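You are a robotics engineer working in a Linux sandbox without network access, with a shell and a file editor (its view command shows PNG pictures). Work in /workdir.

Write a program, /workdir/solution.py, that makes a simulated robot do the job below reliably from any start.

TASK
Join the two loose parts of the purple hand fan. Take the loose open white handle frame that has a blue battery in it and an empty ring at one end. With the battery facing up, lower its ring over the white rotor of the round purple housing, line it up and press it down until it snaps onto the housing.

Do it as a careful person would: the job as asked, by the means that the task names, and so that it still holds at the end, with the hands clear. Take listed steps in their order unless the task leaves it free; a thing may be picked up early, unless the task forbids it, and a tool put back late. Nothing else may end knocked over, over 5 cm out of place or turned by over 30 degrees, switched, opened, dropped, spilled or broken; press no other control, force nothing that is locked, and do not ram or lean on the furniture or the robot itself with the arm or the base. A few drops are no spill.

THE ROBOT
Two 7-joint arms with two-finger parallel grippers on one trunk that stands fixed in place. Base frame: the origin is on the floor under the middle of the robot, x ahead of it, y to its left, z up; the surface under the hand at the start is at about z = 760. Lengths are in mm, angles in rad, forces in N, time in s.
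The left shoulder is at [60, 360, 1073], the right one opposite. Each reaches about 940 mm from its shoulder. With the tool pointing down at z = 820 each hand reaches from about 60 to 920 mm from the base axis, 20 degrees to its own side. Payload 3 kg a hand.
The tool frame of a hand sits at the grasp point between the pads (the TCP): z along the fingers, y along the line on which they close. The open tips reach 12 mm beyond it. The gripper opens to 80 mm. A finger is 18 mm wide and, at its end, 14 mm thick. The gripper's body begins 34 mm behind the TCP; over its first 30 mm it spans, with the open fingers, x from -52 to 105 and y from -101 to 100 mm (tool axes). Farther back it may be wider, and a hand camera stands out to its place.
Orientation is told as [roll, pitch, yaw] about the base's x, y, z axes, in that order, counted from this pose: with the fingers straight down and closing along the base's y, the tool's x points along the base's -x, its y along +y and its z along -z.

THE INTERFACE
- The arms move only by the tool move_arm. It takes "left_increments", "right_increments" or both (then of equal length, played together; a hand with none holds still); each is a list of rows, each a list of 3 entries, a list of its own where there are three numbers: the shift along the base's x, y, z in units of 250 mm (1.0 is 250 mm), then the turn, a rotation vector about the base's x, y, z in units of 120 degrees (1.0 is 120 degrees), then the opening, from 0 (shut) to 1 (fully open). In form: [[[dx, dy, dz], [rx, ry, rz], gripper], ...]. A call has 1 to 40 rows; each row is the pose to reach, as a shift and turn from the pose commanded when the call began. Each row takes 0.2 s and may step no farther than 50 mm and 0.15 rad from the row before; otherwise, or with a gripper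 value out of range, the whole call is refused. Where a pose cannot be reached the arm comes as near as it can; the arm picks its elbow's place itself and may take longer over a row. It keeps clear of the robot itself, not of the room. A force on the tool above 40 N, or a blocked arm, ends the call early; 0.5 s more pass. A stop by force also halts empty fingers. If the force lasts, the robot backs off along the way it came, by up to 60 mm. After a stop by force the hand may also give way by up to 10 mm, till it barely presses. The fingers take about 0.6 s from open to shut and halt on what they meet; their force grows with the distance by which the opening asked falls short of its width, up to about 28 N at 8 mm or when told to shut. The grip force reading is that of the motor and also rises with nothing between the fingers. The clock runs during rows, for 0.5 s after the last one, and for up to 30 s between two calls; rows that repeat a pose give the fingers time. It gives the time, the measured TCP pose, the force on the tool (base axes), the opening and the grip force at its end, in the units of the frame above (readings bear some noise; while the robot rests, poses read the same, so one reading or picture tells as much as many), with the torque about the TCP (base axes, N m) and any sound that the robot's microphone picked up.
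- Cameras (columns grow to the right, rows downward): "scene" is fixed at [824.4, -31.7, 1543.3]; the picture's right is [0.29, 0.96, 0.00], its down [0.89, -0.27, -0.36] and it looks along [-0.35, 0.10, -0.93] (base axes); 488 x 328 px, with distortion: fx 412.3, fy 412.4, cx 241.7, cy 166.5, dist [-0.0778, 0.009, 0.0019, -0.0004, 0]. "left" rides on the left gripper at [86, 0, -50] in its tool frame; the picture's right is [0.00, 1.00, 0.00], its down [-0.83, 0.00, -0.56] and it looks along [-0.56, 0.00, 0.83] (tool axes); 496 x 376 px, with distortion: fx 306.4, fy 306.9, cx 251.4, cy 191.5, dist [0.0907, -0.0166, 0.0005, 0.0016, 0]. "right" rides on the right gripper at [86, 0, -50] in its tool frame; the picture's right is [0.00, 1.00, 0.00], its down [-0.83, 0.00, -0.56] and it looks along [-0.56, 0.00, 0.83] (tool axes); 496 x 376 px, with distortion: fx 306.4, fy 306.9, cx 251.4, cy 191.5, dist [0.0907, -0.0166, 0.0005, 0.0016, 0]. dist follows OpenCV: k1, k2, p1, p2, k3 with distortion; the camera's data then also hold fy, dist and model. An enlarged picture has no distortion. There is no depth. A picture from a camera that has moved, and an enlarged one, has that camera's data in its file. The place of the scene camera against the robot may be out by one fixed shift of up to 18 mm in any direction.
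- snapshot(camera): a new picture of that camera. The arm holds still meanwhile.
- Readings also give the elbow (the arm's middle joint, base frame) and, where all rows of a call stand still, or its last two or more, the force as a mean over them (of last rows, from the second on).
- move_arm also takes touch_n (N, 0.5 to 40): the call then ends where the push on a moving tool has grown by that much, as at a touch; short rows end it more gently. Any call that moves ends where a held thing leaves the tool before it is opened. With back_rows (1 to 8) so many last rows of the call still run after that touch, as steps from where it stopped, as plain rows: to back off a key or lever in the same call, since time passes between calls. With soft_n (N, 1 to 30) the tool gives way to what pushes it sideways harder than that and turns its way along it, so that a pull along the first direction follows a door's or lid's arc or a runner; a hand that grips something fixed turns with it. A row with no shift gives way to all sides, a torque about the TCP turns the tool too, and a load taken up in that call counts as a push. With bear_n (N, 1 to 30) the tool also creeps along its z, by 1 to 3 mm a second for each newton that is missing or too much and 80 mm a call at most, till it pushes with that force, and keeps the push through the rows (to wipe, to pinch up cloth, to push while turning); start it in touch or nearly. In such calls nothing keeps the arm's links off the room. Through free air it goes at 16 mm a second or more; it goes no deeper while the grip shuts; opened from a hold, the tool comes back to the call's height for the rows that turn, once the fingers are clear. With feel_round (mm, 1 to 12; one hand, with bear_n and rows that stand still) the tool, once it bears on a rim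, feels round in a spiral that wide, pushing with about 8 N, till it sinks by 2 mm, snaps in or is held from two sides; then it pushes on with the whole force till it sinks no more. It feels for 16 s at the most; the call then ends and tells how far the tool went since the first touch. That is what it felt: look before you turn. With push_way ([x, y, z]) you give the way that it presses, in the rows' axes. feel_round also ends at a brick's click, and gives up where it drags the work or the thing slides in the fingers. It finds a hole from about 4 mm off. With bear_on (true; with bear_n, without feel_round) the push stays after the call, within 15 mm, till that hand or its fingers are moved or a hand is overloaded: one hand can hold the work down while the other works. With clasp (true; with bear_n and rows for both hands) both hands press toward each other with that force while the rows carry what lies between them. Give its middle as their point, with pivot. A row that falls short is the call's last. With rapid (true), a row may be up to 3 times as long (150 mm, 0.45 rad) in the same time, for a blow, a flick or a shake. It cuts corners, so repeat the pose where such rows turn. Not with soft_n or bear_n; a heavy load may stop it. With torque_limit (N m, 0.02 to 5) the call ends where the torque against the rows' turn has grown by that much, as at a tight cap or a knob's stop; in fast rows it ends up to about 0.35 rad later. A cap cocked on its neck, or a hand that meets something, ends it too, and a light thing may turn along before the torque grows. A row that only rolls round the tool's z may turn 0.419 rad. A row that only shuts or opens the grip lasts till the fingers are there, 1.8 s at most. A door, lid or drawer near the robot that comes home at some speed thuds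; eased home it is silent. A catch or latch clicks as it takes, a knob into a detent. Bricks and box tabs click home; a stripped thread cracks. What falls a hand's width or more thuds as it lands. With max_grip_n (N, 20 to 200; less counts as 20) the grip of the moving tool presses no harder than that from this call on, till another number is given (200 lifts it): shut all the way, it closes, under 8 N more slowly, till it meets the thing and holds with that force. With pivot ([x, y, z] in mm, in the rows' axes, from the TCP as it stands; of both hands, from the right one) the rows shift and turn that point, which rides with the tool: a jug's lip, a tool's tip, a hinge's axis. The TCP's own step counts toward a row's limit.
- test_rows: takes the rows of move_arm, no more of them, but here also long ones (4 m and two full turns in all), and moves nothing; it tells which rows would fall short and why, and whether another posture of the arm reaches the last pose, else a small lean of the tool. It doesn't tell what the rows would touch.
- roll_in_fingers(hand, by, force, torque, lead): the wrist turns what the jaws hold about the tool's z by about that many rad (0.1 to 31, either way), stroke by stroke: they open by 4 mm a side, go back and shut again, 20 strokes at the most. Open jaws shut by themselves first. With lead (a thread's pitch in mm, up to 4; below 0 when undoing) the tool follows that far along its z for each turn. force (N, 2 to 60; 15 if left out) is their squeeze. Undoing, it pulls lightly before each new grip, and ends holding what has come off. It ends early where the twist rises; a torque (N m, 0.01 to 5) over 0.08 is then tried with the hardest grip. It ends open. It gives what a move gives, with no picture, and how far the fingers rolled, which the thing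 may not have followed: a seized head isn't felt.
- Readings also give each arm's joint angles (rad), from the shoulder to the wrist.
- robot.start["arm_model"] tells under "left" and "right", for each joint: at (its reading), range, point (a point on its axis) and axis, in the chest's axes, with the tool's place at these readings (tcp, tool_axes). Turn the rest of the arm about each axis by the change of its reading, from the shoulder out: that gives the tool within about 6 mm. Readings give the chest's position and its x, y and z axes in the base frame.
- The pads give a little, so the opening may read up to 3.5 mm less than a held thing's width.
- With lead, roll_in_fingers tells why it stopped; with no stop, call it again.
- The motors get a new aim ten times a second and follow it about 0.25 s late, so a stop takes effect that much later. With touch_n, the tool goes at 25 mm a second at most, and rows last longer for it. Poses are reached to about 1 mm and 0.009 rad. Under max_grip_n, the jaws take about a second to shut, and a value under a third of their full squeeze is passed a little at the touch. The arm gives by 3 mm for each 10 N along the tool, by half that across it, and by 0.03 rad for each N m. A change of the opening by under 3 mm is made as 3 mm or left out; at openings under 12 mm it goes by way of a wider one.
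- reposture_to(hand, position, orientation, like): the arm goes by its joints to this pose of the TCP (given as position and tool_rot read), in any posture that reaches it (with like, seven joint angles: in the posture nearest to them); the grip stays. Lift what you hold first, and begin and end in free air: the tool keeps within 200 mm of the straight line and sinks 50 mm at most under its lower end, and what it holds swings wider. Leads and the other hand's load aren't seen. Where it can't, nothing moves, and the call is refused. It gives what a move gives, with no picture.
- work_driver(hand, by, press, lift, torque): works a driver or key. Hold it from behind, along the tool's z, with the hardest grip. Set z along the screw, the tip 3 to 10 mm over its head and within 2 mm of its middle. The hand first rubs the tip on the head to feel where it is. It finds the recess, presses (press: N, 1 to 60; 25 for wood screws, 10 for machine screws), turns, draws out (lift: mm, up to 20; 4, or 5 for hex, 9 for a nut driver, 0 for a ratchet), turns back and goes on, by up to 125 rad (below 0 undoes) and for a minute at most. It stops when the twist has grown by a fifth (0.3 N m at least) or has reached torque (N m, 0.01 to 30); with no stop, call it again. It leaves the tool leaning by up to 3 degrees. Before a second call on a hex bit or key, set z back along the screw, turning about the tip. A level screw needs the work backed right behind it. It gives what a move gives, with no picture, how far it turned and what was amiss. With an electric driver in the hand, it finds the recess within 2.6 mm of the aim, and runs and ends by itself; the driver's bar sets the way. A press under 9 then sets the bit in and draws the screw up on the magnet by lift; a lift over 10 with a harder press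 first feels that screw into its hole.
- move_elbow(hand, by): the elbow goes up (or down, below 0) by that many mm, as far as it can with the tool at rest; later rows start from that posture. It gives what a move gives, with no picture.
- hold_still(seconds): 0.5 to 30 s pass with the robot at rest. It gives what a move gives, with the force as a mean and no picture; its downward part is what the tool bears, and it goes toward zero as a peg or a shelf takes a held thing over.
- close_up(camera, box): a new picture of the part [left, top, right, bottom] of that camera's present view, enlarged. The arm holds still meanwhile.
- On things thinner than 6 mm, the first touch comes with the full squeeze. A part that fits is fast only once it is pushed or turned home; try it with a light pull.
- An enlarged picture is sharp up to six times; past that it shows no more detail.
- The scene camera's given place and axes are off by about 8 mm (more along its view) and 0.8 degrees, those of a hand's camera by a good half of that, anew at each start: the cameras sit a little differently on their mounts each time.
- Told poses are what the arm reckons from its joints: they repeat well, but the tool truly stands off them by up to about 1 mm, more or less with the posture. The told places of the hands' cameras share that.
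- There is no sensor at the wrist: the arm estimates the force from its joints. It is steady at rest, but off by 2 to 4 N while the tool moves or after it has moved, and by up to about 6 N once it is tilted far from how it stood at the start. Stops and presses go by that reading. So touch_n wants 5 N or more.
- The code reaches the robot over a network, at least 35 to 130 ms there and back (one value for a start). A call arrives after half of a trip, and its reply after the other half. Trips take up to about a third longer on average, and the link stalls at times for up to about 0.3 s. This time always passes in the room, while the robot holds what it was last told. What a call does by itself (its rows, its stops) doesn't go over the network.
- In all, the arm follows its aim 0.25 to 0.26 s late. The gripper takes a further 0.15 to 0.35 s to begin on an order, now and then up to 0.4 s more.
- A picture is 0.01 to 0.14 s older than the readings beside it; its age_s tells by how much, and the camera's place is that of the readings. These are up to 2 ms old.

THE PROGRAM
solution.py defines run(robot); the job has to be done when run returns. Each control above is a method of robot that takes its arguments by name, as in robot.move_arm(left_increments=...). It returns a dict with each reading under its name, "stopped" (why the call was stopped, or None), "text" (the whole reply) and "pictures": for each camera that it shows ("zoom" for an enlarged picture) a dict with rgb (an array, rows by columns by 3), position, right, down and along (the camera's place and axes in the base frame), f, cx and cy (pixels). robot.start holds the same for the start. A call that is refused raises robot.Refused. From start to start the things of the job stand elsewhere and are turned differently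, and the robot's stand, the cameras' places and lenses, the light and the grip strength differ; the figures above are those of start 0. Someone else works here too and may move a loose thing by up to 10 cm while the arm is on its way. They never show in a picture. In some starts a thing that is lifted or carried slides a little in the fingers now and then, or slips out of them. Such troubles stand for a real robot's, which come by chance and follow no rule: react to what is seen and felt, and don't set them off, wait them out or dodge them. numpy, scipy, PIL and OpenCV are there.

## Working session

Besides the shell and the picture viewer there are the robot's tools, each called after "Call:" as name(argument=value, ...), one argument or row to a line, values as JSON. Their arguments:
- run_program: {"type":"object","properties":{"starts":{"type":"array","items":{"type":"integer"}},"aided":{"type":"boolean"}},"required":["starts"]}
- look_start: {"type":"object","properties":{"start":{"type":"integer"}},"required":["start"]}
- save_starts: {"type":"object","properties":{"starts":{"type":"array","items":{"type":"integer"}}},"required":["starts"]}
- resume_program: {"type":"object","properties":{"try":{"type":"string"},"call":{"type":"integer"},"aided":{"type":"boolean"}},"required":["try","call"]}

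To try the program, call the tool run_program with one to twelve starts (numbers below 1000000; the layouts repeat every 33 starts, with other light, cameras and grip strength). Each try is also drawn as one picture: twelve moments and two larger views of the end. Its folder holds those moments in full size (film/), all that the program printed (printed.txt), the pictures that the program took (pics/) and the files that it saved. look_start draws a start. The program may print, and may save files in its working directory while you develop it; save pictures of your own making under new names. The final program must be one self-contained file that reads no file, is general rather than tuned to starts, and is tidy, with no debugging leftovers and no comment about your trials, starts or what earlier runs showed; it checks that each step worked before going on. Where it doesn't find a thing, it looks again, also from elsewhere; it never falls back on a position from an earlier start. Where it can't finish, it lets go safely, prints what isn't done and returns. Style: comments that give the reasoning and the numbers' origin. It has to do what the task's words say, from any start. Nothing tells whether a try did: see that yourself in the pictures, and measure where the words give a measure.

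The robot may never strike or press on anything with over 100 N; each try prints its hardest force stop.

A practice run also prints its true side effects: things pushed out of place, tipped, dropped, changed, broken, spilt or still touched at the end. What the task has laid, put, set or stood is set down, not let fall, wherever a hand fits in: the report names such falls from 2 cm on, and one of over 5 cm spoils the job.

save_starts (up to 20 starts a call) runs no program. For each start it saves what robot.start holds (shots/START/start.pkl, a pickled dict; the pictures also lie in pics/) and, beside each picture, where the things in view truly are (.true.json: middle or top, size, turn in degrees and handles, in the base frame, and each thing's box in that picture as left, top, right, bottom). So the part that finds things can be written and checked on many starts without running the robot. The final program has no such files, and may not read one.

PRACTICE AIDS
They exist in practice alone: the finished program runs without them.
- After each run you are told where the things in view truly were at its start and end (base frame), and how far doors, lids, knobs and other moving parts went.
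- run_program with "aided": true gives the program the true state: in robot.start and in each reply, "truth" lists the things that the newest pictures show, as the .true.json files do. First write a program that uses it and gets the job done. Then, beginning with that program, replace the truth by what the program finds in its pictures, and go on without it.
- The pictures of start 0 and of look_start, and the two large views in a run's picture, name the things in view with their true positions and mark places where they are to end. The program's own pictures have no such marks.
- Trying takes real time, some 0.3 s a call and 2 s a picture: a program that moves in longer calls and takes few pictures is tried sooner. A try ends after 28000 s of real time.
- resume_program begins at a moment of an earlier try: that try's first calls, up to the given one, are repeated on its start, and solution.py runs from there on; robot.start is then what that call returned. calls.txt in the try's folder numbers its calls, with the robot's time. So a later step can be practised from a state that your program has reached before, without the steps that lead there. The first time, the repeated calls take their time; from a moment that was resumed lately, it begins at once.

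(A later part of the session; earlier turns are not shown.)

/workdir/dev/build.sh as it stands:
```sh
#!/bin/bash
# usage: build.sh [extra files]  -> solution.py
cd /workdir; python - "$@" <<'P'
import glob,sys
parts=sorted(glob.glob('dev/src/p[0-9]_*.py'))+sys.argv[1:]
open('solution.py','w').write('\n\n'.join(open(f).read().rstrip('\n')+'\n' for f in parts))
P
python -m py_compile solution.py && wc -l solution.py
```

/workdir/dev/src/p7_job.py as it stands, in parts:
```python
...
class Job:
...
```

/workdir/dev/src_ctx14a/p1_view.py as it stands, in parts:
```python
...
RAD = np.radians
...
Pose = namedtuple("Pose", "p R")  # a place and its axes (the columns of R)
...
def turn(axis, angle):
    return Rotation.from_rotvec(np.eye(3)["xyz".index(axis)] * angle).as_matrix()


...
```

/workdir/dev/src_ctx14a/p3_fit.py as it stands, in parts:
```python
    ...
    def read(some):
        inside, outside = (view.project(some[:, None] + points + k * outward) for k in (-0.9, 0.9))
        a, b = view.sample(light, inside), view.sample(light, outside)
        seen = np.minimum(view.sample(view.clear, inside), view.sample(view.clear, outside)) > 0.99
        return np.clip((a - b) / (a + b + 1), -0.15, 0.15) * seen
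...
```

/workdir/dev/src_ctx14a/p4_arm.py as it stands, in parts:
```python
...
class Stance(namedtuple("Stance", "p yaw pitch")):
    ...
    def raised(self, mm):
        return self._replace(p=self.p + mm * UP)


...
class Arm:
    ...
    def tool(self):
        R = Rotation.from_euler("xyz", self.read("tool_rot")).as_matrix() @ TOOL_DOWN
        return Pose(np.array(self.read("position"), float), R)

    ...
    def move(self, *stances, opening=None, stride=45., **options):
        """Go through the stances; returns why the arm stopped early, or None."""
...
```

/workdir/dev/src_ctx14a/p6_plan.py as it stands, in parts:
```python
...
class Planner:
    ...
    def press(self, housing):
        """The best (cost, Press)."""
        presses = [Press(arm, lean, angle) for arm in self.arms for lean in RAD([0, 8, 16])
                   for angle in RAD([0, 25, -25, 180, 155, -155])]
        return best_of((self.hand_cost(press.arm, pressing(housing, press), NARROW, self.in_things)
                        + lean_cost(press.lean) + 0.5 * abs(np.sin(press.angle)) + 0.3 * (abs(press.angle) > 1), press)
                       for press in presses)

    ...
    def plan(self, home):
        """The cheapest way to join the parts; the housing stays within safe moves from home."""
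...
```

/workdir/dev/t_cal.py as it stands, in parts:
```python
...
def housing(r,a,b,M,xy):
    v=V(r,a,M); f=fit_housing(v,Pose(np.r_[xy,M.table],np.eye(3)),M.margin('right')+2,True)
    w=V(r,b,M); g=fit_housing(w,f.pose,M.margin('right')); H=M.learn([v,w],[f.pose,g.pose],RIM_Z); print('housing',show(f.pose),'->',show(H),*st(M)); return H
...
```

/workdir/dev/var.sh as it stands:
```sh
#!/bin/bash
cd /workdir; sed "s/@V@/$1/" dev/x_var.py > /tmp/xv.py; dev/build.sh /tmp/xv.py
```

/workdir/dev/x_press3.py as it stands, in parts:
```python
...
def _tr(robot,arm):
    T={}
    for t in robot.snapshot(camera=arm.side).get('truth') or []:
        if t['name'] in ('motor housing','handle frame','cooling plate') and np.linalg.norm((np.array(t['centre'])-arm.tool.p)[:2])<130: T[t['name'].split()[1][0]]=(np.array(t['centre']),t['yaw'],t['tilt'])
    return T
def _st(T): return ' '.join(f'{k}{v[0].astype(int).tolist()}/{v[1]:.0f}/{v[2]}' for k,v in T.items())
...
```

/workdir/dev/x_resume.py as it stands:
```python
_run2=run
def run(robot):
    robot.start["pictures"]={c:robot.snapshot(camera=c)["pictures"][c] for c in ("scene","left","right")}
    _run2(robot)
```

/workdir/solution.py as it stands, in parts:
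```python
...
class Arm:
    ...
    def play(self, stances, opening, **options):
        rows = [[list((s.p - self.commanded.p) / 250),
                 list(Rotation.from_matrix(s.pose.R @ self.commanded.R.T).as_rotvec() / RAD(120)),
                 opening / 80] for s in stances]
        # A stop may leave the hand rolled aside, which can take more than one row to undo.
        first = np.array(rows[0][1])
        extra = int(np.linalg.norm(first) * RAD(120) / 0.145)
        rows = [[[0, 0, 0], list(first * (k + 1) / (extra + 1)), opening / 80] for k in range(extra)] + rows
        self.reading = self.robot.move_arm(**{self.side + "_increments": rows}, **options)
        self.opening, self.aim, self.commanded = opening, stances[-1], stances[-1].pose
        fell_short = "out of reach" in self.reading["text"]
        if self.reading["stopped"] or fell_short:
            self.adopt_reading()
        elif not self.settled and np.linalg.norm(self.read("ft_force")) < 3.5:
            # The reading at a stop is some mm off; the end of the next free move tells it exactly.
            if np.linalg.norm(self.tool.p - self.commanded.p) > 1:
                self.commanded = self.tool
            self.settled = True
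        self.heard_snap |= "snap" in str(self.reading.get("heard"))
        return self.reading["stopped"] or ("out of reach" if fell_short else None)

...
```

Call:
resume_program(
  try="078_start245",
  call=77,
  aided=true,
)

```text
start 245: the program ran to its end; ended at 175 s after 5 calls; force stops 0; side effects: none; picture: runs/108_start245/film.png
truly, at the start (base frame, mm): motor housing middle [853.0, -266.0, 773.0], turned -25.0 degrees; small screw middle [515.0, -414.0, 761.0], turned 16.0 degrees; square hanging loop middle [629.0, -226.0, 761.0], turned 159.0 degrees; small screw middle [521.0, -438.0, 761.0], turned 36.0 degrees; battery cell middle [768.0, 38.0, 772.0], turned -135.0 degrees; small screw middle [505.0, -445.0, 761.0], turned -159.0 degrees; small screw middle [529.0, -442.0, 761.0], turned -109.0 degrees; small screw middle [525.0, -444.0, 761.0], turned -123.0 degrees; small screw middle [518.0, -451.0, 761.0], turned -118.0 degrees; small screw middle [523.0, -453.0, 761.0], turned 50.0 degrees; small screw middle [530.0, -451.0, 761.0], turned 71.0 degrees; small screw middle [504.0, -459.0, 761.0], turned 36.0 degrees; small screw middle [536.0, -452.0, 761.0], turned 28.0 degrees; small screw middle [527.0, -458.0, 761.0], turned -23.0 degrees; small screw middle [518.0, -462.0, 761.0], turned 115.0 degrees; small screw middle [537.0, -458.0, 761.0], turned 142.0 degrees
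truly, at the end (base frame, mm): motor housing middle [849.0, -253.0, 776.0], turned 2.0 degrees; fan rotor middle [849.0, -256.0, 796.0], turned to -0.0 degrees (shut 0.0, open 360.0); cooling plate middle [809.0, -268.0, 763.0], turned -86.0 degrees; handle frame middle [851.0, -306.0, 781.0], turned 2.0 degrees; battery cell middle [852.0, -340.0, 777.0], turned 3.0 degrees; rear shell middle [914.0, -149.0, 793.0], turned -115.0 degrees; small screw middle [758.0, -336.0, 780.0], turned -55.0 degrees; small screw middle [754.0, -333.0, 780.0], turned -61.0 degrees; small screw middle [750.0, -330.0, 780.0], turned -52.0 degrees; small screw middle [746.0, -326.0, 780.0], turned -74.0 degrees; small screw middle [754.0, -340.0, 780.0], turned -119.0 degrees; small screw middle [731.0, -306.0, 780.0], turned -110.0 degrees; small screw middle [750.0, -337.0, 780.0], turned -73.0 degrees; small screw middle [746.0, -334.0, 780.0], turned -106.0 degrees; small screw middle [735.0, -317.0, 780.0], turned -133.0 degrees; small screw middle [743.0, -330.0, 780.0], turned -101.0 degrees
truly, parts that move: fan rotor turns from 0 (shut) to 360 (open) degrees: -0 at the start, -0.2 to -0 on the way, -0 at the end; fan button slides from 0 (shut) to 1 (open) mm: -0 at the start, -0 to -0 on the way, -0 at the end
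{'du': 0} [ 848.4 -253.   811.3] [-90.1   0.1] h[849, -253, 773]/0/0 p[808, -269, 762]/-87/0 f[849, -305, 780]/0/7
[ 849.3 -253.2  801.9] [0.0, 0.6, 3.0] SNAP
h[849, -253, 776]/2/7 p[809, -268, 763]/-86/4 f[851, -306, 781]/2/7
```

```bash
cd /workdir; dev/var.sh 'slow=.2'; for s in 269 271 273 275; do echo $s $(grep snapshot runs/099_start$s/calls.txt | tail -2 | cut -d' ' -f1); done
```

```text
1767 solution.py
269 55 61
271 57 64
273 38 44
275 55 61
```

Call:
resume_program(
  try="099_start264",
  call=64,
  aided=true,
)

```text
start 264: the program ran to its end; ended at 146 s after 9 calls; force stops 0; side effects: none; picture: runs/109_start264/film.png
truly, at the start (base frame, mm): motor housing middle [682.0, -66.0, 773.0], turned 59.0 degrees; battery cell middle [733.0, 3.0, 772.0], turned -135.0 degrees; fan rotor middle [682.0, -66.0, 793.0], turned to 0.0 degrees (shut 0.0, open 360.0); handle frame middle [757.0, -22.0, 771.0], turned -135.0 degrees; square hanging loop middle [593.0, -262.0, 761.0], turned 159.0 degrees; motor lead middle [721.0, -80.0, 775.0]; motor plug middle [743.0, -74.0, 763.0], turned 47.0 degrees; cooling plate middle [682.0, -111.0, 762.0], turned -7.0 degrees; long carton flap middle [664.0, 336.0, 648.0], turned to 215.6 degrees (shut 0.0, open 180.0); small screw middle [479.0, -450.0, 761.0], turned 16.0 degrees; screw tray middle [634.0, -443.0, 773.0], turned -129.0 degrees; small screw middle [486.0, -473.0, 761.0], turned 36.0 degrees; small screw middle [494.0, -477.0, 761.0], turned -109.0 degrees; outer carton flap middle [672.0, 333.0, 622.0], turned to 213.6 degrees (shut 0.0, open 180.0); small screw middle [490.0, -479.0, 761.0], turned -123.0 degrees; screw tray middle [709.0, -396.0, 773.0],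 turned -131.0 degrees
truly, at the end (base frame, mm): motor housing middle [674.0, -70.0, 776.0], turned 73.0 degrees; fan rotor middle [677.0, -71.0, 796.0], turned to 0.3 degrees (shut 0.0, open 360.0); cooling plate middle [679.0, -109.0, 763.0], turned 1.0 degrees; handle frame middle [724.0, -87.0, 781.0], turned 70.0 degrees; battery cell middle [756.0, -99.0, 777.0], turned 70.0 degrees; round hanging loop middle [800.0, -147.0, 769.0], turned -115.0 degrees; square hanging loop middle [593.0, -262.0, 761.0], turned 159.0 degrees; handle frame middle [879.0, -185.0, 781.0], turned -115.0 degrees; rear shell middle [879.0, -185.0, 793.0], turned -115.0 degrees; driver bit middle [504.0, -595.0, 778.0], turned to 0.0 degrees (shut 0.0, open 360.0); cooling plate middle [913.0, -170.0, 762.0], turned -153.0 degrees; small screw middle [521.0, -524.0, 761.0], turned -149.0 degrees; small screw middle [521.0, -517.0, 761.0], turned 141.0 degrees; small screw middle [526.0, -507.0, 761.0], turned -124.0 degrees; screw tray middle [634.0, -443.0, 773.0], turned -129.0 degrees; fan rotor middle [924.0, -206.0, 796.0], turned to -0.0 degrees (shut 0.0, open 360.0)
truly, parts that move: fan rotor turns from 0 (shut) to 360 (open) degrees: 0 at the start, 0 to 0 on the way, 0 at the end; long carton flap turns from 0 (shut) to 180 (open) degrees: 215.6 at the start, 215.6 to 215.6 on the way, 215.6 at the end; outer carton flap turns from 0 (shut) to 180 (open) degrees: 213.6 at the start, 213.6 to 213.6 on the way, 213.6 at the end; fan rotor turns from 0 (shut) to 360 (open) degrees: 0 at the start, 0 to 0 on the way, 0 at the end; fan rotor turns from 0 (shut) to 360 (open) degrees: -0 at the start, -0 to -0 on the way, -0 at the end; fan rotor turns from 0 (shut)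 to 360 (open) degrees: 0 at the start, -0.3 to 0 on the way, -0.3 at the end; fan rotor turns from 0 (shut) to 360 (open) degrees: 0.4 at the start, 0.2 to 0.4 on the way, 0.2 at the end; fan rotor turns from 0 (shut) to 360 (open) degrees: 0.2 at the start, 0.2 to 0.2 on the way, 0.2 at the end
{'slow': 0.2} [673.9 -69.4 811.5] [-15.4   0.2] h[673, -68, 773]/75/0 p[681, -110, 762]/-2/0 f[724, -81, 780]/75/7
slow None [674.  -69.2 803.4] [2.5, -0.7, 1.2] h[672, -68, 773]/73/0 p[679, -108, 762]/2/0 f[720, -86, 784]/70/0
[674.7 -69.7 802.5] [2.4, -0.8, 1.8] SNAP
h[674, -70, 776]/73/7 p[679, -109, 763]/1/4 f[724, -87, 781]/70/7
```

Call:
resume_program(
  try="099_start265",
  call=78,
  aided=true,
)

```text
start 265: the program ran to its end; ended at 184 s after 9 calls; force stops 0; side effects: none; picture: runs/110_start265/film.png
truly, at the start (base frame, mm): motor housing middle [830.0, -251.0, 773.0], turned 176.0 degrees; battery cell middle [768.0, 38.0, 772.0], turned -135.0 degrees; handle frame middle [793.0, 14.0, 771.0], turned -135.0 degrees; fan button middle [790.0, -8.0, 768.0], slid to -0.0 (shut 0.0, open 1.0); small screw middle [505.0, -445.0, 761.0], turned -159.0 degrees; small screw middle [518.0, -451.0, 761.0], turned -118.0 degrees; small screw middle [504.0, -459.0, 761.0], turned 36.0 degrees; small screw middle [518.0, -462.0, 761.0], turned 115.0 degrees; driver lever middle [448.0, -514.0, 802.0], turned to -0.0 degrees (shut 0.0, open 7.0); small screw middle [545.0, -469.0, 761.0], turned 81.0 degrees; small screw middle [532.0, -471.0, 761.0], turned -166.0 degrees; small screw middle [524.0, -472.0, 761.0], turned 126.0 degrees; small screw middle [515.0, -471.0, 761.0], turned -162.0 degrees; screw tray middle [670.0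, -408.0, 773.0], turned -129.0 degrees; electric screwdriver middle [440.0, -510.0, 778.0], turned -116.0 degrees; square hanging loop middle [629.0, -226.0, 761.0], turned 159.0 degrees
truly, at the end (base frame, mm): motor housing middle [822.0, -263.0, 776.0], turned -166.0 degrees; fan rotor middle [822.0, -261.0, 796.0], turned to -0.0 degrees (shut 0.0, open 360.0); cooling plate middle [858.0, -238.0, 762.0], turned 117.0 degrees; handle frame middle [810.0, -212.0, 781.0], turned -167.0 degrees; battery cell middle [802.0, -178.0, 777.0], turned -167.0 degrees; small screw middle [761.0, -332.0, 780.0], turned -63.0 degrees; small screw middle [765.0, -335.0, 780.0], turned -48.0 degrees; small screw middle [757.0, -329.0, 780.0], turned -77.0 degrees; small screw middle [769.0, -339.0, 780.0], turned -121.0 degrees; small screw middle [772.0, -342.0, 780.0], turned -92.0 degrees; screw tray middle [745.0, -360.0, 773.0], turned -131.0 degrees; fan button middle [920.0, -171.0, 780.0], slid to -0.0 (shut 0.0, open 1.0); handle frame middle [914.0, -149.0, 781.0], turned -115.0 degrees; rear shell middle [914.0, -149.0, 793.0], turned -115.0 degrees; round hanging loop middle [835.0, -112.0, 769.0], turned -115.0 degrees; fan rotor middle [960.0, -171.0, 796.0], turned to -0.0 degrees (shut 0.0, open 360.0)
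truly, parts that move: fan button slides from 0 (shut) to 1 (open) mm: -0 at the start, -0 to -0 on the way, -0 at the end; driver lever turns from 0 (shut) to 7 (open) degrees: -0 at the start, -0 to -0 on the way, -0 at the end; driver bit turns from 0 (shut) to 360 (open) degrees: 0 at the start, 0 to 0 on the way, 0 at the end; fan rotor turns from 0 (shut) to 360 (open) degrees: 0 at the start, 0 to 0 on the way, -0 at the end; fan rotor turns from 0 (shut) to 360 (open) degrees: 0 at the start, 0 to 0 on the way, 0 at the end; fan rotor turns from 0 (shut) to 360 (open) degrees: -0 at the start, -0 to -0 on the way, -0 at the end; long carton flap turns from 0 (shut) to 180 (open) degrees: 215.6 at the start, 215.6 to 215.6 on the way, 215.6 at the end; fan rotor turns from 0 (shut) to 360 (open) degrees: 0 at the start, 0 to 0 on the way, 0 at the end
{'slow': 0.2} [ 822.3 -263.8  811.6] [1.03e+02 1.00e-01] h[822, -265, 773]/-166/0 p[859, -237, 762]/116/0 f[810, -214, 780]/-166/7
slow None [ 822.6 -263.5  803.3] [-0.2, -0.2, 1.9] h[822, -265, 773]/-166/0 p[858, -238, 762]/117/0 f[810, -215, 784]/-166/0
[ 823.3 -263.9  802.3] [-0.6, -0.1, 3.1] SNAP
h[822, -263, 776]/-166/7 p[858, -238, 762]/117/2 f[810, -212, 781]/-167/7
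```

Call:
resume_program(
  try="099_start266",
  call=75,
  aided=true,
)

```text
start 266: the program ran to its end; ended at 171 s after 9 calls; force stops 0; side effects: none; picture: runs/111_start266/film.png
truly, at the start (base frame, mm): motor housing middle [595.0, -324.0, 773.0], turned 68.0 degrees; fan rotor middle [595.0, -324.0, 793.0], turned to 0.0 degrees (shut 0.0, open 360.0); small screw middle [515.0, -414.0, 761.0], turned 16.0 degrees; small screw middle [505.0, -445.0, 761.0], turned -159.0 degrees; small screw middle [518.0, -451.0, 761.0], turned -118.0 degrees; cooling plate middle [602.0, -370.0, 762.0], turned 2.0 degrees; small screw middle [523.0, -453.0, 761.0], turned 50.0 degrees; small screw middle [518.0, -462.0, 761.0], turned 115.0 degrees; driver lever middle [448.0, -514.0, 802.0], turned to -0.0 degrees (shut 0.0, open 7.0); small screw middle [527.0, -458.0, 761.0], turned -23.0 degrees; small screw middle [527.0, -463.0, 761.0], turned 150.0 degrees; small screw middle [526.0, -466.0, 761.0], turned -26.0 degrees; small screw middle [515.0, -471.0, 761.0], turned -162.0 degrees; small screw middle [538.0, -464.0, 761.0], turned -6.0 degrees; small screw middle [532.0, -471.0, 761.0], turned -166.0 degrees; electric screwdriver middle [440.0, -510.0, 778.0], turned -116.0 degrees
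truly, at the end (base frame, mm): motor housing middle [582.0, -292.0, 776.0], turned 95.0 degrees; fan rotor middle [584.0, -291.0, 796.0], turned to 0.4 degrees (shut 0.0, open 360.0); cooling plate middle [596.0, -330.0, 762.0], turned 4.0 degrees; handle frame middle [634.0, -287.0, 781.0], turned 95.0 degrees; battery cell middle [668.0, -284.0, 777.0], turned 95.0 degrees; square hanging loop middle [629.0, -226.0, 761.0], turned 159.0 degrees; small screw middle [651.0, -358.0, 780.0], turned -51.0 degrees; small screw middle [655.0, -362.0, 780.0], turned -67.0 degrees; small screw middle [651.0, -366.0, 780.0], turned -64.0 degrees; small screw middle [658.0, -365.0, 780.0], turned -83.0 degrees; small screw middle [655.0, -369.0, 780.0], turned -134.0 degrees; small screw middle [621.0, -396.0, 780.0], turned -77.0 degrees; small screw middle [662.0, -368.0, 780.0], turned -79.0 degrees; small screw middle [628.0, -395.0, 780.0], turned -53.0 degrees; small screw middle [652.0, -380.0, 780.0], turned -95.0 degrees; small screw middle [635.0, -394.0, 780.0], turned -48.0 degrees
truly, parts that move: fan rotor turns from 0 (shut) to 360 (open) degrees: 0 at the start, 0 to 0.4 on the way, 0.4 at the end; driver lever turns from 0 (shut) to 7 (open) degrees: -0 at the start, -0 to -0 on the way, -0 at the end; driver bit turns from 0 (shut) to 360 (open) degrees: 0 at the start, 0 to 0 on the way, 0 at the end
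{'slow': 0.2} [ 580.9 -290.9  811.3] [ 4.8 -0. ] h[578, -291, 774]/94/2 p[595, -331, 762]/8/0 f[631, -287, 782]/95/8
slow None [ 580.7 -290.9  803.6] [2.0, 0.5, 4.4] h[577, -292, 773]/95/0 p[595, -331, 762]/8/0 f[629, -286, 784]/96/0
[ 580.9 -290.8  802.5] [1.7, 1.2, 4.9] SNAP
h[582, -292, 776]/95/7 p[596, -330, 762]/4/2 f[634, -287, 781]/95/7
```

```bash
cd /workdir && cp dev/final_candidate_6.py solution.py; cat runs/099_start268/printed.txt | uniq -c | cut -c1-200; cat dev/x_press3.py; cat dev/x_debug.py | head -60; ls runs/099_start268/pics | grep png | head -60 | tr '\n' ' '; sed -n 58,110p runs/099_start268/calls.txt | tr '\n' ';' | sed 's/move_arm/m/g; s/snapshot/S/g'
```

```text
      3 No snap was heard at this press.
      1 Trouble: the ring did not snap in.
      5 Trouble: the frame is not seen on the housing.
      3 No snap was heard at this press.
      1 Trouble: the ring did not snap in.
      1 Trouble: the frame is not seen on the housing.
      4 Trouble: the purple housing was not found.
      1 Not done: the frame is not snapped onto the housing.
# harness: calibrate the pressing hand on the seated frame, then go on with the real job from the press
def _tr(robot,arm):
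    T={}
    for t in robot.snapshot(camera=arm.side).get('truth') or []:
        if t['name'] in ('motor housing','handle frame','cooling plate') and np.linalg.norm((np.array(t['centre'])-arm.tool.p)[:2])<130: T[t['name'].split()[1][0]]=(np.array(t['centre']),t['yaw'],t['tilt'])
    return T
def _st(T): return ' '.join(f'{k}{v[0].astype(int).tolist()}/{v[1]:.0f}/{v[2]}' for k,v in T.items())
_init=Job.__init__
def _init2(job,robot):
    _init(job,robot)
    arm=min(job.arms,key=lambda a:a.tool.p[2]); job.parked={a for a in job.arms if a is not arm}
    T=_tr(robot,arm); print(_st(T))
    c,yaw,tilt=T['f']; ring=c-51.5*way(RAD(yaw-90))*np.cos(RAD(tilt))
    job.housing=job.home=Pose(np.r_[ring[:2],760.],turn('z',RAD(yaw-90)))
    guess=nudge(lifted(job.housing,SEAT_Z),np.array([0,0,0,0,RAD(7),0]),np.array([RIM_OUT,0,0]))
    views,poses=[],[];y=None
    for k in range(2):
        _,s=job.viewpoint([arm],place(guess,[20,0,RING_Z]),170,[CAMERA_SLANT,RAD(20)],y); y=s.yaw
        job.go(arm,s); v=job.picture(arm); fit=fit_frame(v,guess,12,RAD(4)); views.append(v); poses.append(Pose(place(fit.pose,[0,0,RING_Z])-(RING_Z+SEAT_Z+3.5)*UP,fit.pose.R))
    job.mounts.learn(views,poses,RING_Z+SEAT_Z+3.5)
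    print(job.mounts.offsets[arm.side].round(3),job.table)
    job.frame=job.taken_from=guess
    job.survey(job.housing.p); job.draw_map()
    job.plan=Plan(0,None,None,True,job.planner().press(job.housing)[1]); job.ring_is_on=True
    print(job.plan.press.arm.side,job.plan.press[1:])
Job.__init__=_init2
_see=Job.see_frame_on_housing
def _see2(job,arm):
    _see(job,arm); print('  seen',job.housing.p.round(1),round(np.degrees(heading(job.housing))+90,1),_st(_tr(job.robot,arm)))
Job.see_frame_on_housing=_see2
# ---- DEBUG wrappers (dev only)
import pickle as _pk, time as _time
np.set_printoptions(precision=2,suppress=True,linewidth=200)
_LOG=[]; _T0=_time.process_time()
def _show(P): return np.r_[P.p,np.degrees(Rotation.from_matrix(P.R).as_euler('xyz'))]
_f=open('log.txt','w')
def _log(*a):
    print(*a,file=_f); _f.flush()
def _pv(v):
    d=dict(v.__dict__); d['rgb']=d['rgb'].astype('u1'); d['clear']=d['clear']>0; d['told']=tuple(d['told']); d['camera']=tuple(d['camera']); return d
def _wrapfit(name):
    g=globals()[name]
    def w(view,guess,*a,**k):
        r=g(view,guess,*a,**k)
        _log('  ',name,'guess',_show(guess),'->',r and (_show(r.pose),round(float(r.share),2),r.count))
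        _LOG.append((name,_pv(view),tuple(guess),a,r and (tuple(r.pose),r.share,r.count)))
        return r
    globals()[name]=w
for _n in ('fit_housing','fit_frame','fit_held_frame'): _wrapfit(_n)
_LAST={}
_fb=frame_by_battery
def frame_by_battery(view,last,half,table):
    r=_fb(view,last,half,table); _log('   battery',r and (_show(r[0]),r[1])); _LOG.append(('battery',_pv(view),tuple(last),(half,table),r and (tuple(r[0]),r[1],0))); return r
def _wrapm(cls,name,post=None):
    g=getattr(cls,name)
    def w(self,*a,**k):
        if not post: _log(name,'t',_LAST.get('t'),'cpu',round(_time.process_time()-_T0))
        r=g(self,*a,**k)
        if post: post(self,r,*a,**k)
        return r
    setattr(cls,name,w)
for _n in ('look_round','survey','inspect_housing','shift_housing','pick_frame','put_frame_down','seat_ring','line_up','let_go','press_ring','clear_hands','carry','pass_frame_on','recover_frame','lay_frame_flat','lower_ring','see_frame_on_housing'): _wrapm(Job,_n)
def _truth(rep):
    return ' '.join(f"{t['name'][:5]}{t['centre']}/{t['yaw']}/{t['tilt']}" for t in rep.get('truth') or [] if t['name'] in ('motor housing',) or (t['name']=='handle frame' and t['centre'][0]<870 and abs(t['centre'][0]-879)>2))
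def _cool(rep):
    j=_LAST.get('job')
    if j and j.housing:
        for t in rep.get('truth') or []:
            if t['name'] in ('cooling plate','motor plug') and np.linalg.norm((np.array(t['centre'])-j.housing.p)[:2])<85:
                v=(t['name'],tuple(t['centre']),t['yaw'],t['tilt'])
                if v!=_LAST.get(t['name']): _LAST[t['name']]=v; _log('   COOLER',v)
def _pplay(self,r,stances,opening,**k):
    _cool(self.reading)
    _LAST['t']=self.reading['time']; j=_LAST.get('job')
    _log('     move',self.side[0],len(stances),stances[-1].p,np.degrees(stances[-1][1:]),'err',self.tool.p-stances[-1].p,'F',self.read('ft_force'),'gap',self.read('finger_gap'),'q3',self.read('joint angles')[2],'q7',self.read('joint angles')[6],r or '',self.reading.get('heard') or '',
         ('ring-h',_show(chain(inverse(j.housing),j.carried()))) if j and j.in_hand and np.linalg.norm((j.carried().p-j.housing.p)[:2])<10 else '',_truth(self.reading))
    if 'feel_round' in k: _log('  FEEL',self.reading['text'][:400])
    if r=='out of reach': _log([l for l in self.reading['text'].split('\n') if 'out of reach' in l])
_wrapm(Arm,'play',_pplay)
_wrapm(Mounts,'learn',lambda s,r,*a:_log('   learn',_show(r),'L',s.offsets['left']*[1,1,1,57,57,57],'R',s.offsets['right']*[1,1,1,57,57,57],'table',round(s.table,2)))
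def _pplan(s,r,home):
    _log('  PLAN',r and (round(float(r.cost),1),r.hold.arm.side,round(np.degrees(r.hold.lean)),r.direct,r.shift and (r.shift.arm.side,r.shift.path[-1].p-r.shift.path[0].p,round(np.degrees(r.shift.path[-1].yaw-r.shift.path[0].yaw)),round(np.degrees(r.shift.grip.pitch)))),'room',s.room_cost(s.housing))
    j=_LAST['job']; _LOG.append(('plan',[[_pv(x) for x in v.views] for v in j.surveys],j.table,tuple(s.housing),s.frame and tuple(s.frame),tuple(home)))
_wrapm(Planner,'plan',_pplan)
_wrapm(Planner,'resting_place',lambda s,r,*a:_log('  REST',r[0] and (_show(r[0]),r[1].arm.side,round(np.degrees(r[1].lean)),r[1].at)))
_wrapm(Job,'housing_comes_along',lambda s,r:_log('  ALONG',r))
_wrapm(Job,'__init__',lambda s,r,*a:_LAST.update(job=s))
_run=run
def run(robot):
    try: _run(robot)
000_left.png 000_right.png 000_scene.png 004_right.png 006_right.png 008_right.png 011_zoom.png 014_zoom.png 018_left.png 021_left.png 023_left.png 029_right.png 039_zoom.png 042_zoom.png 047_left.png 050_left.png 059_left.png 061_left.png 068_left.png 078_right.png 086_right.png 093_right.png 100_right.png 102_right.png 104_right.png 107_right.png 109_right.png 117_right.png 119_right.png 127_right.png 130_right.png 132_right.png 134_right.png 136_right.png 138_right.png 144_right.png 146_right.png 155_right.png 157_right.png 159_right.png 161_right.png 164_right.png 166_right.png 172_right.png 174_right.png 176_right.png 184_right.png 187_right.png 189_right.png 191_right.png 193_right.png 195_right.png 201_right.png 203_right.png 211_right.png 213_right.png 215_right.png 217_right.png 219_right.png 221_right.png 58 124.6 s m;59 128.0 s m;60 128.1 s S;61 130.1 s m;62 131.5 s m;63 135.9 s m;64 137.5 s m;65 139.1 s m;66 139.2 s S;67 141.2 s m;68 142.7 s m;69 146.4 s m;70 148.0 s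 m;71 149.6 s m;72 149.7 s S;73 151.7 s m;74 153.3 s m;75 156.8 s m;76 158.4 s m;77 160.1 s m;78 160.2 s S;79 163.0 s m;80 163.1 s S;81 164.3 s m;82 164.4 s S;83 165.6 s m;84 165.8 s S;85 167.8 s m;86 167.8 s S;87 175.3 s m;88 180.0 s m;89 181.1 s m;90 184.1 s m;91 186.1 s m;92 186.2 s S;93 187.8 s m;94 187.9 s S;95 189.6 s m;96 192.4 s m;97 194.2 s m;98 198.8 s m;99 203.5 s m;100 205.9 s m;101 206.0 s S;102 210.4 s m;103 210.5 s S;104 214.2 s m;105 214.3 s S;106 215.5 s m;107 215.6 s S;108 216.9 s m;109 217.0 s S;110 218.9 s m;
```

```bash
cd /workdir && python - <<'P'
from PIL import Image, ImageDraw
ids='078 086 093 100 102 109 117 119 127 130 132 138 146 155 157 184'.split()
W=Image.new('RGB',(1488,1128))
for i,k in enumerate(ids):
    im=Image.open(f'runs/099_start268/pics/{k}_right.png').resize((372,282),Image.LANCZOS)
    ImageDraw.Draw(im).text((4,4),k,fill='yellow')
    W.paste(im,(372*(i%4),282*(i//4)))
W.save('dev/m.png')
P
```

```text
(no output)
```

View /workdir/dev/m.png

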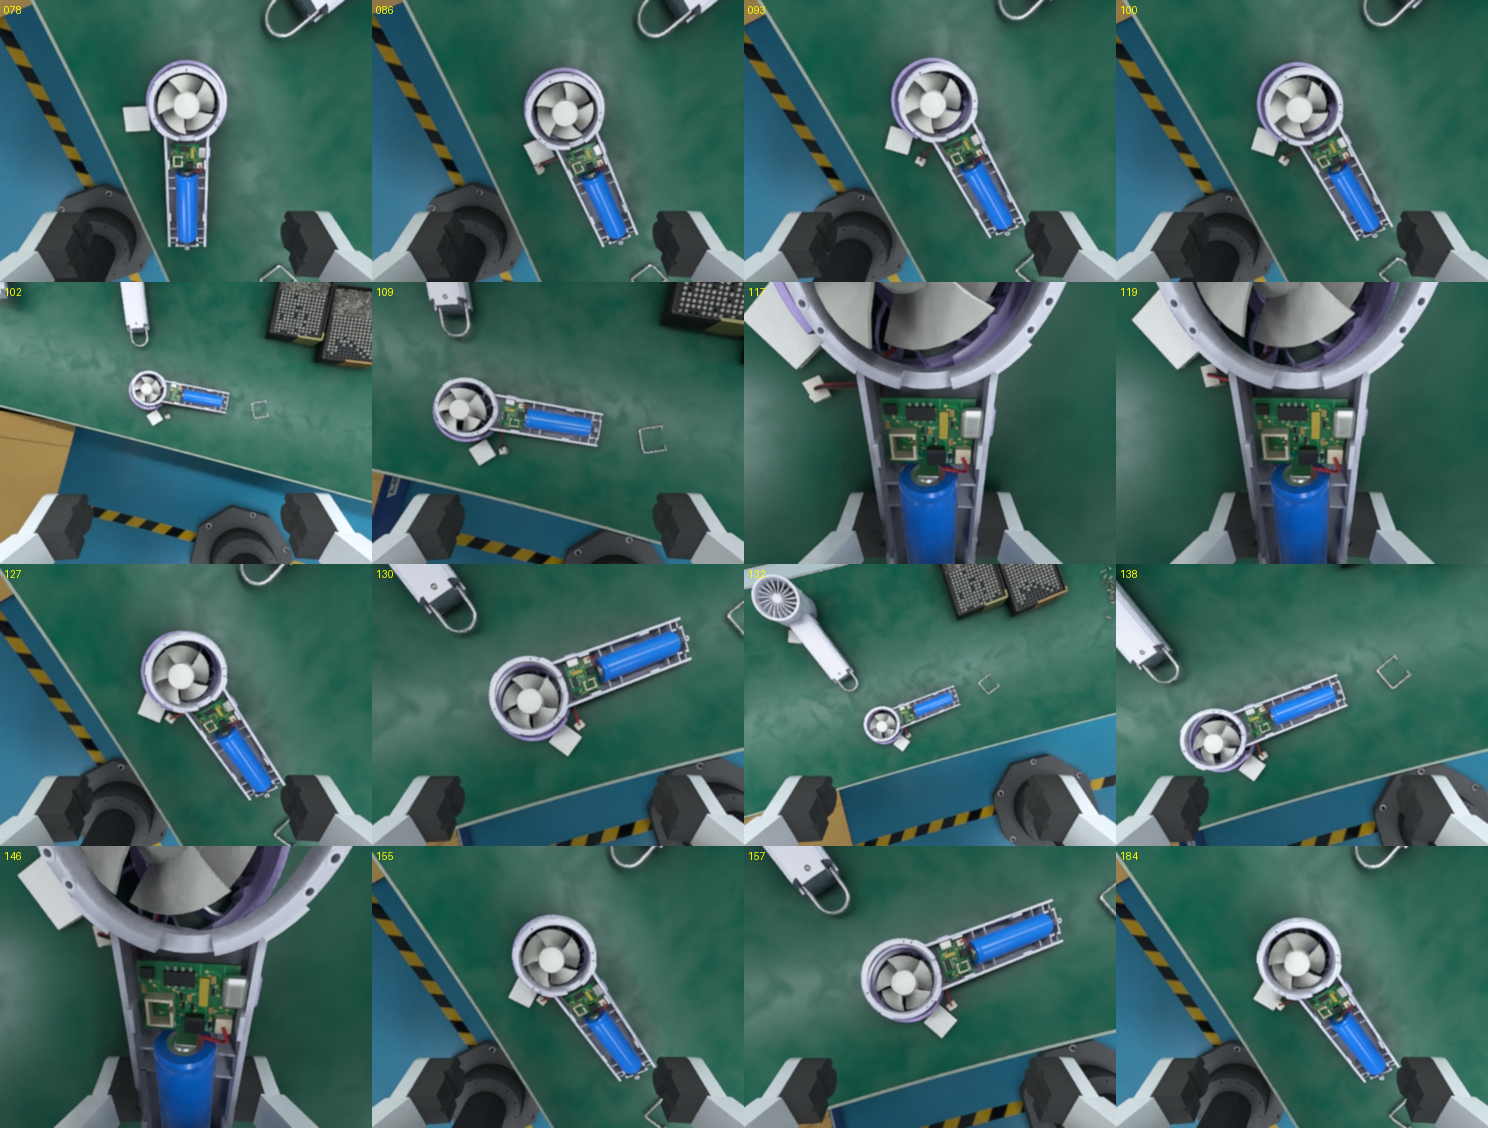

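```bash
cd /workdir && cat dev/src/p3_fit.py | sed -n 1,200p
```

```text
# ------------------------------------------------------------------- fitting outlines closely
# Both parts have narrow, level top faces that are lighter than what lies beside them. An edge
# model has rows (point, outward), where outward leads from such a face across its edge.

def arc_edge(r, z, outward, *spans):
    """Arcs given in degrees from the part's x axis, on both of its sides."""
    angles = RAD(np.concatenate([np.arange(a, b, 3.) for a, b in spans]))
    angles = np.r_[angles, -angles]
    return np.stack([circle(r, z, angles), circle(outward, 0, angles)], 1)


def side_edge(xs, y, z, outward):
    """Lines along the part's x axis, on both of its sides."""
    return np.array([[[x, side * y, z], [0, side * outward, 0]] for x in xs for side in (1, -1)], float)


RIM_EDGES = np.concatenate([arc_edge(RIM_IN, RIM_Z, -1, (44, 180)), arc_edge(RIM_OUT, RIM_Z, 1, (44, 180))])
NOTCH_EDGES = np.array([[r * way(side * NOTCH_HALF) + RIM_Z * UP, way(side * (NOTCH_HALF - np.pi / 2))]
                        for r in np.linspace(RIM_IN + 0.6, RIM_OUT - 0.4, 6) for side in (1, -1)])
RING_EDGES = np.concatenate([arc_edge(RING_IN, RING_Z, -1, (22, 180)),
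                             arc_edge(RING_STEP, RING_Z, 1, (18, 34), (80, 122), (152, 176)),
                             arc_edge(RING_OUT, RING_Z, 1, (44, 54), (129, 143))])
WALL_XS = np.r_[28:42:3, 52:95:3]              # clips widen the walls between these stretches
FRAME_EDGES = np.concatenate([arc_edge(RING_IN, RING_Z, -1, (22, 180)), side_edge(WALL_XS, WALL_OUT, WALL_Z, 1),
                              side_edge(WALL_XS, WALL_IN, WALL_Z, -1)])
LEDGE_EDGES = arc_edge(RING_OUT, LEDGE_Z, 1, (60, 180))

Fit = namedtuple("Fit", "pose share count")   # share of the count of visible points that fit


def nudge(pose, step, pivot):
    """The pose shifted by step[:3] and turned by step[3:] about pivot, all in its own axes."""
    R = Rotation.from_rotvec(step[3:6]).as_matrix()
    return chain(pose, Pose(step[:3] + pivot - R @ pivot, R))


def lightness(view, sigma):
    """Red plus blue: high on white and on purple, low on the green mat."""
    return cv2.GaussianBlur(view.rgb[..., 0] + view.rgb[..., 2], (0, 0), sigma) + 20


def pixels_per_mm(view, point):
    return view.focal[0] / view.depth(point)


def edge_contrast(view, light, places, points, outward):
    """With the points set at each of the places: how much lighter it is just inside than outside."""
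    def read(some):
        inside, outside = (view.project(some[:, None] + points + k * outward) for k in (-0.9, 0.9))
        a, b = view.sample(light, inside), view.sample(light, outside)
        seen = np.minimum(view.sample(view.clear, inside), view.sample(view.clear, outside)) > 0.99
        return np.clip((a - b) / (a + b + 1), -0.15, 0.15) * seen
    return np.concatenate([read(places[k:k + 200]) for k in range(0, len(places), 200)])     # to spare memory


def search_pose(view, edges, pose, spans):
    """The best of all shifts (up to spans[:3]) and turns (spans[3:]) about the top face."""
    edges = edges[::max(1, len(edges) // 90) | 1]
    pivot = edges[0, 0] * UP
    light = lightness(view, 0.4 * pixels_per_mm(view, place(pose, pivot)) + 0.3)
    strides = (1.0, 1.0, 2.0, RAD(3), RAD(3), RAD(1))
    ticks = [np.linspace(-s, s, 2 * int(np.ceil(s / d)) + 1) for s, d in zip(spans, strides)]
    shifts = block(*ticks[:3]) @ pose.R.T
    best = (-np.inf, pose)
    for angles in block(*ticks[3:]):
        turned = nudge(pose, np.r_[0, 0, 0, angles], pivot)
        contrast = edge_contrast(view, light, shifts, place(turned, edges[:, 0]), edges[:, 1] @ turned.R.T)
        score = contrast.sum(1) - np.abs(angles).sum() / 5
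        if score.max() > best[0]:
            best = (score.max(), Pose(turned.p + shifts[score.argmax()], turned.R))
    return best[1]


def find_edges(view, light, pose, edges, reach):
    """Per model point: its pixel, the edge's normal, how far off the real edge is, and if found."""
    points, outward = place(pose, edges[:, 0]), edges[:, 1] @ pose.R.T
    pixels = view.project(points)
    tangent = view.project(points + 0.1 * np.cross(pose.R[:, 2], outward)) - pixels
    tangent /= np.linalg.norm(tangent, axis=1, keepdims=True) + 1e-9
    normal = tangent[:, ::-1] * [-1, 1]               # seen from above, this points outward
    offsets = np.linspace(-reach - 1, reach + 1, 8 * int(reach + 1) + 1)
    spacing = offsets[1] - offsets[0]
    line = pixels[:, None] + offsets[:, None] * normal[:, None]
    profile = sum(view.sample(light, line + k * tangent[:, None]) for k in (-1, 0, 1))
    drop = -ndimage.gaussian_filter1d(profile, 0.4 / spacing, 1, order=1) / spacing
    drop /= profile.max(1, keepdims=True) + 1
    is_peak = (drop[:, 1:-1] >= drop[:, :-2]) & (drop[:, 1:-1] > drop[:, 2:])
    k = np.argmax(is_peak * drop[:, 1:-1] * np.exp(-(offsets[1:-1] / reach) ** 2), 1) + 1
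    rows = np.arange(len(k))
    before, at, after = drop[rows, k - 1], drop[rows, k], drop[rows, k + 1]
    offset = offsets[k] + spacing * np.clip((before - after) / (2 * (before - 2 * at + after) - 1e-9), -1, 1)
    return pixels, normal, offset, is_peak[rows, k - 1] & (at > 0.012)


def fit_pose(view, edges, pose, spread, expected=None):
    """Robust least squares on the edges; spread is how far the pose may be from the expected."""
    pivot = edges[0, 0] * UP
    expected = expected or pose
    scale = pixels_per_mm(view, place(pose, pivot))
    light = lightness(view, max(0.6, 0.15 * scale))
    points, outward = place(pose, edges[:, 0]), edges[:, 1] @ pose.R.T
    edges = edges[view.sees(points - outward) & view.sees(points + 1.5 * outward)]
    if len(edges) < 30:
        return Fit(pose, 0., len(edges))
    off = chain(inverse(expected), pose)
    # The seventh unknown: by how many pixels light faces look wider than they are.
    step = np.r_[place(off, pivot) - pivot, Rotation.from_matrix(off.R).as_rotvec(), 0]
    stiffness = np.diag(1 / np.square([*spread, 0.4]))
    for reach in (1.2, 1.0, 0.7, 0.5, 0.4, 0.4):
        reach = max(reach * scale, 1.5)
        pose = nudge(expected, step, pivot)
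        pixels, normal, offset, found = find_edges(view, light, pose, edges, reach)
        slopes = np.array([np.sum((view.project(place(nudge(expected, step + 1e-4 * d, pivot), edges[:, 0]))
                                   - pixels) * normal, 1) / 1e-4 + d[6] for d in np.eye(7)]).T
        offset -= step[6]
        change = np.zeros(7)
        for _ in range(4):
            miss = offset - slopes @ change
            # Neighbouring points err alike, so each counts as if it were 0.6 mm uncertain.
            weight = found / (1 + (2.5 * miss / reach) ** 2) / (0.6 * scale) ** 2
            change = np.linalg.solve(slopes.T * weight @ slopes + stiffness,
                                     slopes.T * weight @ offset - stiffness @ step)
        step = step + change
    fitting = found & (np.abs(offset - slopes @ change) < max(0.25 * scale, 0.7))
    return Fit(nudge(expected, step, pivot), fitting.mean(), len(edges))


def past_rotor(view, housing, edges):
    """The edges that the rotor does not hide from this camera."""
    eye = place(inverse(housing), view.camera.p)
    points = edges[:, 0]
    free = np.ones(len(edges), bool)
    # Toward its top the blades are narrow and mostly leave the view free.
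    for z, radius in np.linspace((RIM_Z, ROTOR_R + 2), (ROTOR_Z, ROTOR_R - 5), 5):
        crossing = points + (eye - points) * ((z - points[:, 2]) / (eye[2] - points[:, 2]))[:, None]
        free &= np.hypot(crossing[:, 0], crossing[:, 1]) > radius
    return edges[free]


def search_notch(view, guess, shift):
    """From straight above: the place and turn at which the rim fits, and the sill in its notch."""
    light = lightness(view, 0.4 * pixels_per_mm(view, guess.p) + 0.3)
    angles = RAD(np.arange(0, 360, 4))
    across = np.arange(-shift - 2, shift + 2.5)
    places = guess.p + block(across, across, np.arange(-shift, shift + 1, 2))
    outer, inner, sill = (edge_contrast(view, light, places, circle(r, z, angles), circle(out, 0, angles))
                          for r, z, out in ((RIM_OUT, RIM_Z, 1), (RIM_IN, RIM_Z, -1), (RIM_OUT, SILL_Z, 1)))
    rim = outer + inner / 2
    width = int(2 * NOTCH_HALF / angles[1]) | 1
    score = rim.sum(1, keepdims=True) + width * ndimage.uniform_filter1d(sill - rim, width, 1, mode="wrap")
    at, k = np.unravel_index(score.argmax(), score.shape)
    return Pose(places[at], turn("z", angles[k]))


def fit_housing(view, guess, shift, from_above=False):
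    """The standing housing, up to shift from the guess; None if it is not there.

    The notch shows well only from straight above; seen from elsewhere, the guess keeps its turn.
    """
    if from_above:
        pose = search_notch(view, guess, shift)
    else:
        pose = search_pose(view, past_rotor(view, guess, RIM_EDGES), guess, (shift + 2, shift + 2, shift, 0, 0, 0))
    edges, spread = past_rotor(view, pose, RIM_EDGES), (shift, shift, shift, 0.003, 0.003, 0.05)
    pose = fit_pose(view, edges, pose, spread, Pose(guess.p, pose.R)).pose
    if from_above:
        pose = search_pose(view, NOTCH_EDGES, pose, (0, 0, 0, 0, 0, RAD(8)))
        edges = np.concatenate([edges, NOTCH_EDGES])
    fit = fit_pose(view, edges, pose, spread, Pose(guess.p, pose.R))
    return fit if fit.share > 0.62 and fit.count > 45 else None


def fit_frame(view, guess, shift, tilt, edges=None):
    """The frame, up to shift and tilt from the guess; None if it is not there."""
    if edges is None:
        # The ledge round the ring is its outline, except where its side faces the camera.
        sight = unit(place(inverse(guess), view.camera.p))
        edges = np.concatenate([FRAME_EDGES, LEDGE_EDGES[LEDGE_EDGES[:, 1] @ sight < 0.2]])
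    pose = search_pose(view, edges, guess, (shift + 2, shift + 2, shift, 0, tilt, RAD(3)))
    fit = fit_pose(view, edges, pose, (shift, shift, shift, 0.003 + tilt / 2, 0.003 + tilt, 0.05), guess)
    return fit if fit.share > 0.5 and fit.count > 80 else None


def fit_held_frame(view, guess):
    """The ring in front of the camera. The jaws let it slide and tip, but not roll or swing."""
    spread = (5, 3, 5, 0.01, 0.1, 0.01)
    fit = fit_pose(view, RING_EDGES, guess, spread)
    for spans in ((4, 3, 4, 0, RAD(3), 0), (12, 1, 24, 0, RAD(21), 0)):
        if fit.share < 0.75:
            other = fit_pose(view, RING_EDGES, search_pose(view, RING_EDGES, guess, spans), spread)
            fit = max(fit, other, key=lambda f: f.share * f.count)
    return fit if fit.share > 0.45 and fit.count > 55 else None      # the rotor may hide half of it


class Mounts:
    """How the hand cameras truly sit and how high the table is, from all sightings so far.

    A part that stands still must come out at one place from every side. That is linear in the
    cameras' small shifts and turns, the table's height and the places of the parts.
    """
```

```bash
cd /workdir && grep -n "def frame_by_battery" -A42 dev/src/p2_coarse.py; python - <<'P'
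import re
s=open('dev/x_press3.py').read()
s=s.replace("    print(job.plan.press.arm.side,job.plan.press[1:])","""    print(job.plan.press.arm.side,job.plan.press[1:])
    if BELIEF: job.housing=job.home=Pose(np.array([*BELIEF[:2],job.table]),turn('z',RAD(BELIEF[2]-90)))""")
s=s.replace("    arm=min(job.arms,key=lambda a:a.tool.p[2]); job.parked","    arm=min(job.arms,key=lambda a:a.tool.p[2]); arm.move(arm.aim.raised(30),stride=8); job.parked")
s="BELIEF=@B@\n"+s+'''
_along=Job.housing_comes_along
def _along2(job):
    print('  along? before',job.housing.p.round(1),_st(_tr(job.robot,job.hold.arm)),'at',job.hold.at,round(np.degrees(job.hold.lean)))
    r=_along(job); print('  ->',r,_st(_tr(job.robot,job.hold.arm))); return r
Job.housing_comes_along=_along2
ATTEMPTS=4
'''
open('dev/x_press4.py','w').write(s)
P
cat > dev/p4.sh <<'P'
#!/bin/bash
# p4.sh 'BELIEF tuple or None'
cd /workdir; sed "s/@B@/$1/" dev/x_press4.py > /tmp/xp4.py; dev/build.sh dev/x_debug.py /tmp/xp4.py dev/x_resume.py
P
chmod +x dev/p4.sh; dev/p4.sh 'None'
```

```text
82:def frame_by_battery(view, last, half, table):
83-    """A frame within half of its last pose, found by its blue bar however it leans; or None.
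84-
85-    Gives the pose as if it lay flat and, in case it stands on its side, the side (+1 or -1 along
86-    y) to which its floor faces. That is where the white wall shows beside the bar.
87-    """
88-    middle = place(last, [BATTERY_MIDDLE, 0, 0])
89-    grid = level_grid(middle, half, 1, table + BATTERY_Z)
90-    rgb, known = view.lay_flat(grid)
91-    blue = blueness(rgb) * known
92-    bars = []
93-    # The ground beyond the table is blue as well, but paler.
94-    for least in (0.5, 0.8, 1.1, 1.4):
95-        mask = cv2.morphologyEx((blue > least).astype(np.uint8), cv2.MORPH_CLOSE, np.ones((3, 3)))
96-        mask = cv2.morphologyEx(mask, cv2.MORPH_OPEN, np.ones((3, 3)))
97-        for outline in cv2.findContours(mask, cv2.RETR_LIST, cv2.CHAIN_APPROX_SIMPLE)[0]:
98-            centre, (a, b), angle = cv2.minAreaRect(outline)
99-            if 52 < max(a, b) < 75 and 3 < min(a, b) < 28 and cv2.contourArea(outline) > 0.65 * a * b:
100-                bars.append((grid[0, 0] + [*centre, 0], min(a, b), RAD(angle + 90 * (b > a))))
101-        if bars:
102-            break
103-    else:
104-        return None
105-    centre, width, angle = min(bars, key=lambda bar: np.linalg.norm(bar[0] - middle))
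106-    # A fall turns the frame by less than a quarter turn, which tells ring from tail.
107-    bar = Pose(centre, turn("z", heading(last) + wrap(2 * (angle - heading(last))) / 2))
108-    beside = block(np.arange(-30, 31, 3), width / 2 + np.array([3, 5, 7]), [0])
109-    side = max((1, -1), key=lambda k: view.lay_flat(place(bar, k * beside)[None])[0].min(-1).mean())
110-    origin = [-BATTERY_MIDDLE, side * max(BATTERY_Z - width - 2, 0) / 2, -BATTERY_Z]
111-    return Pose(place(bar, origin), bar.R), side
1855 solution.py
```

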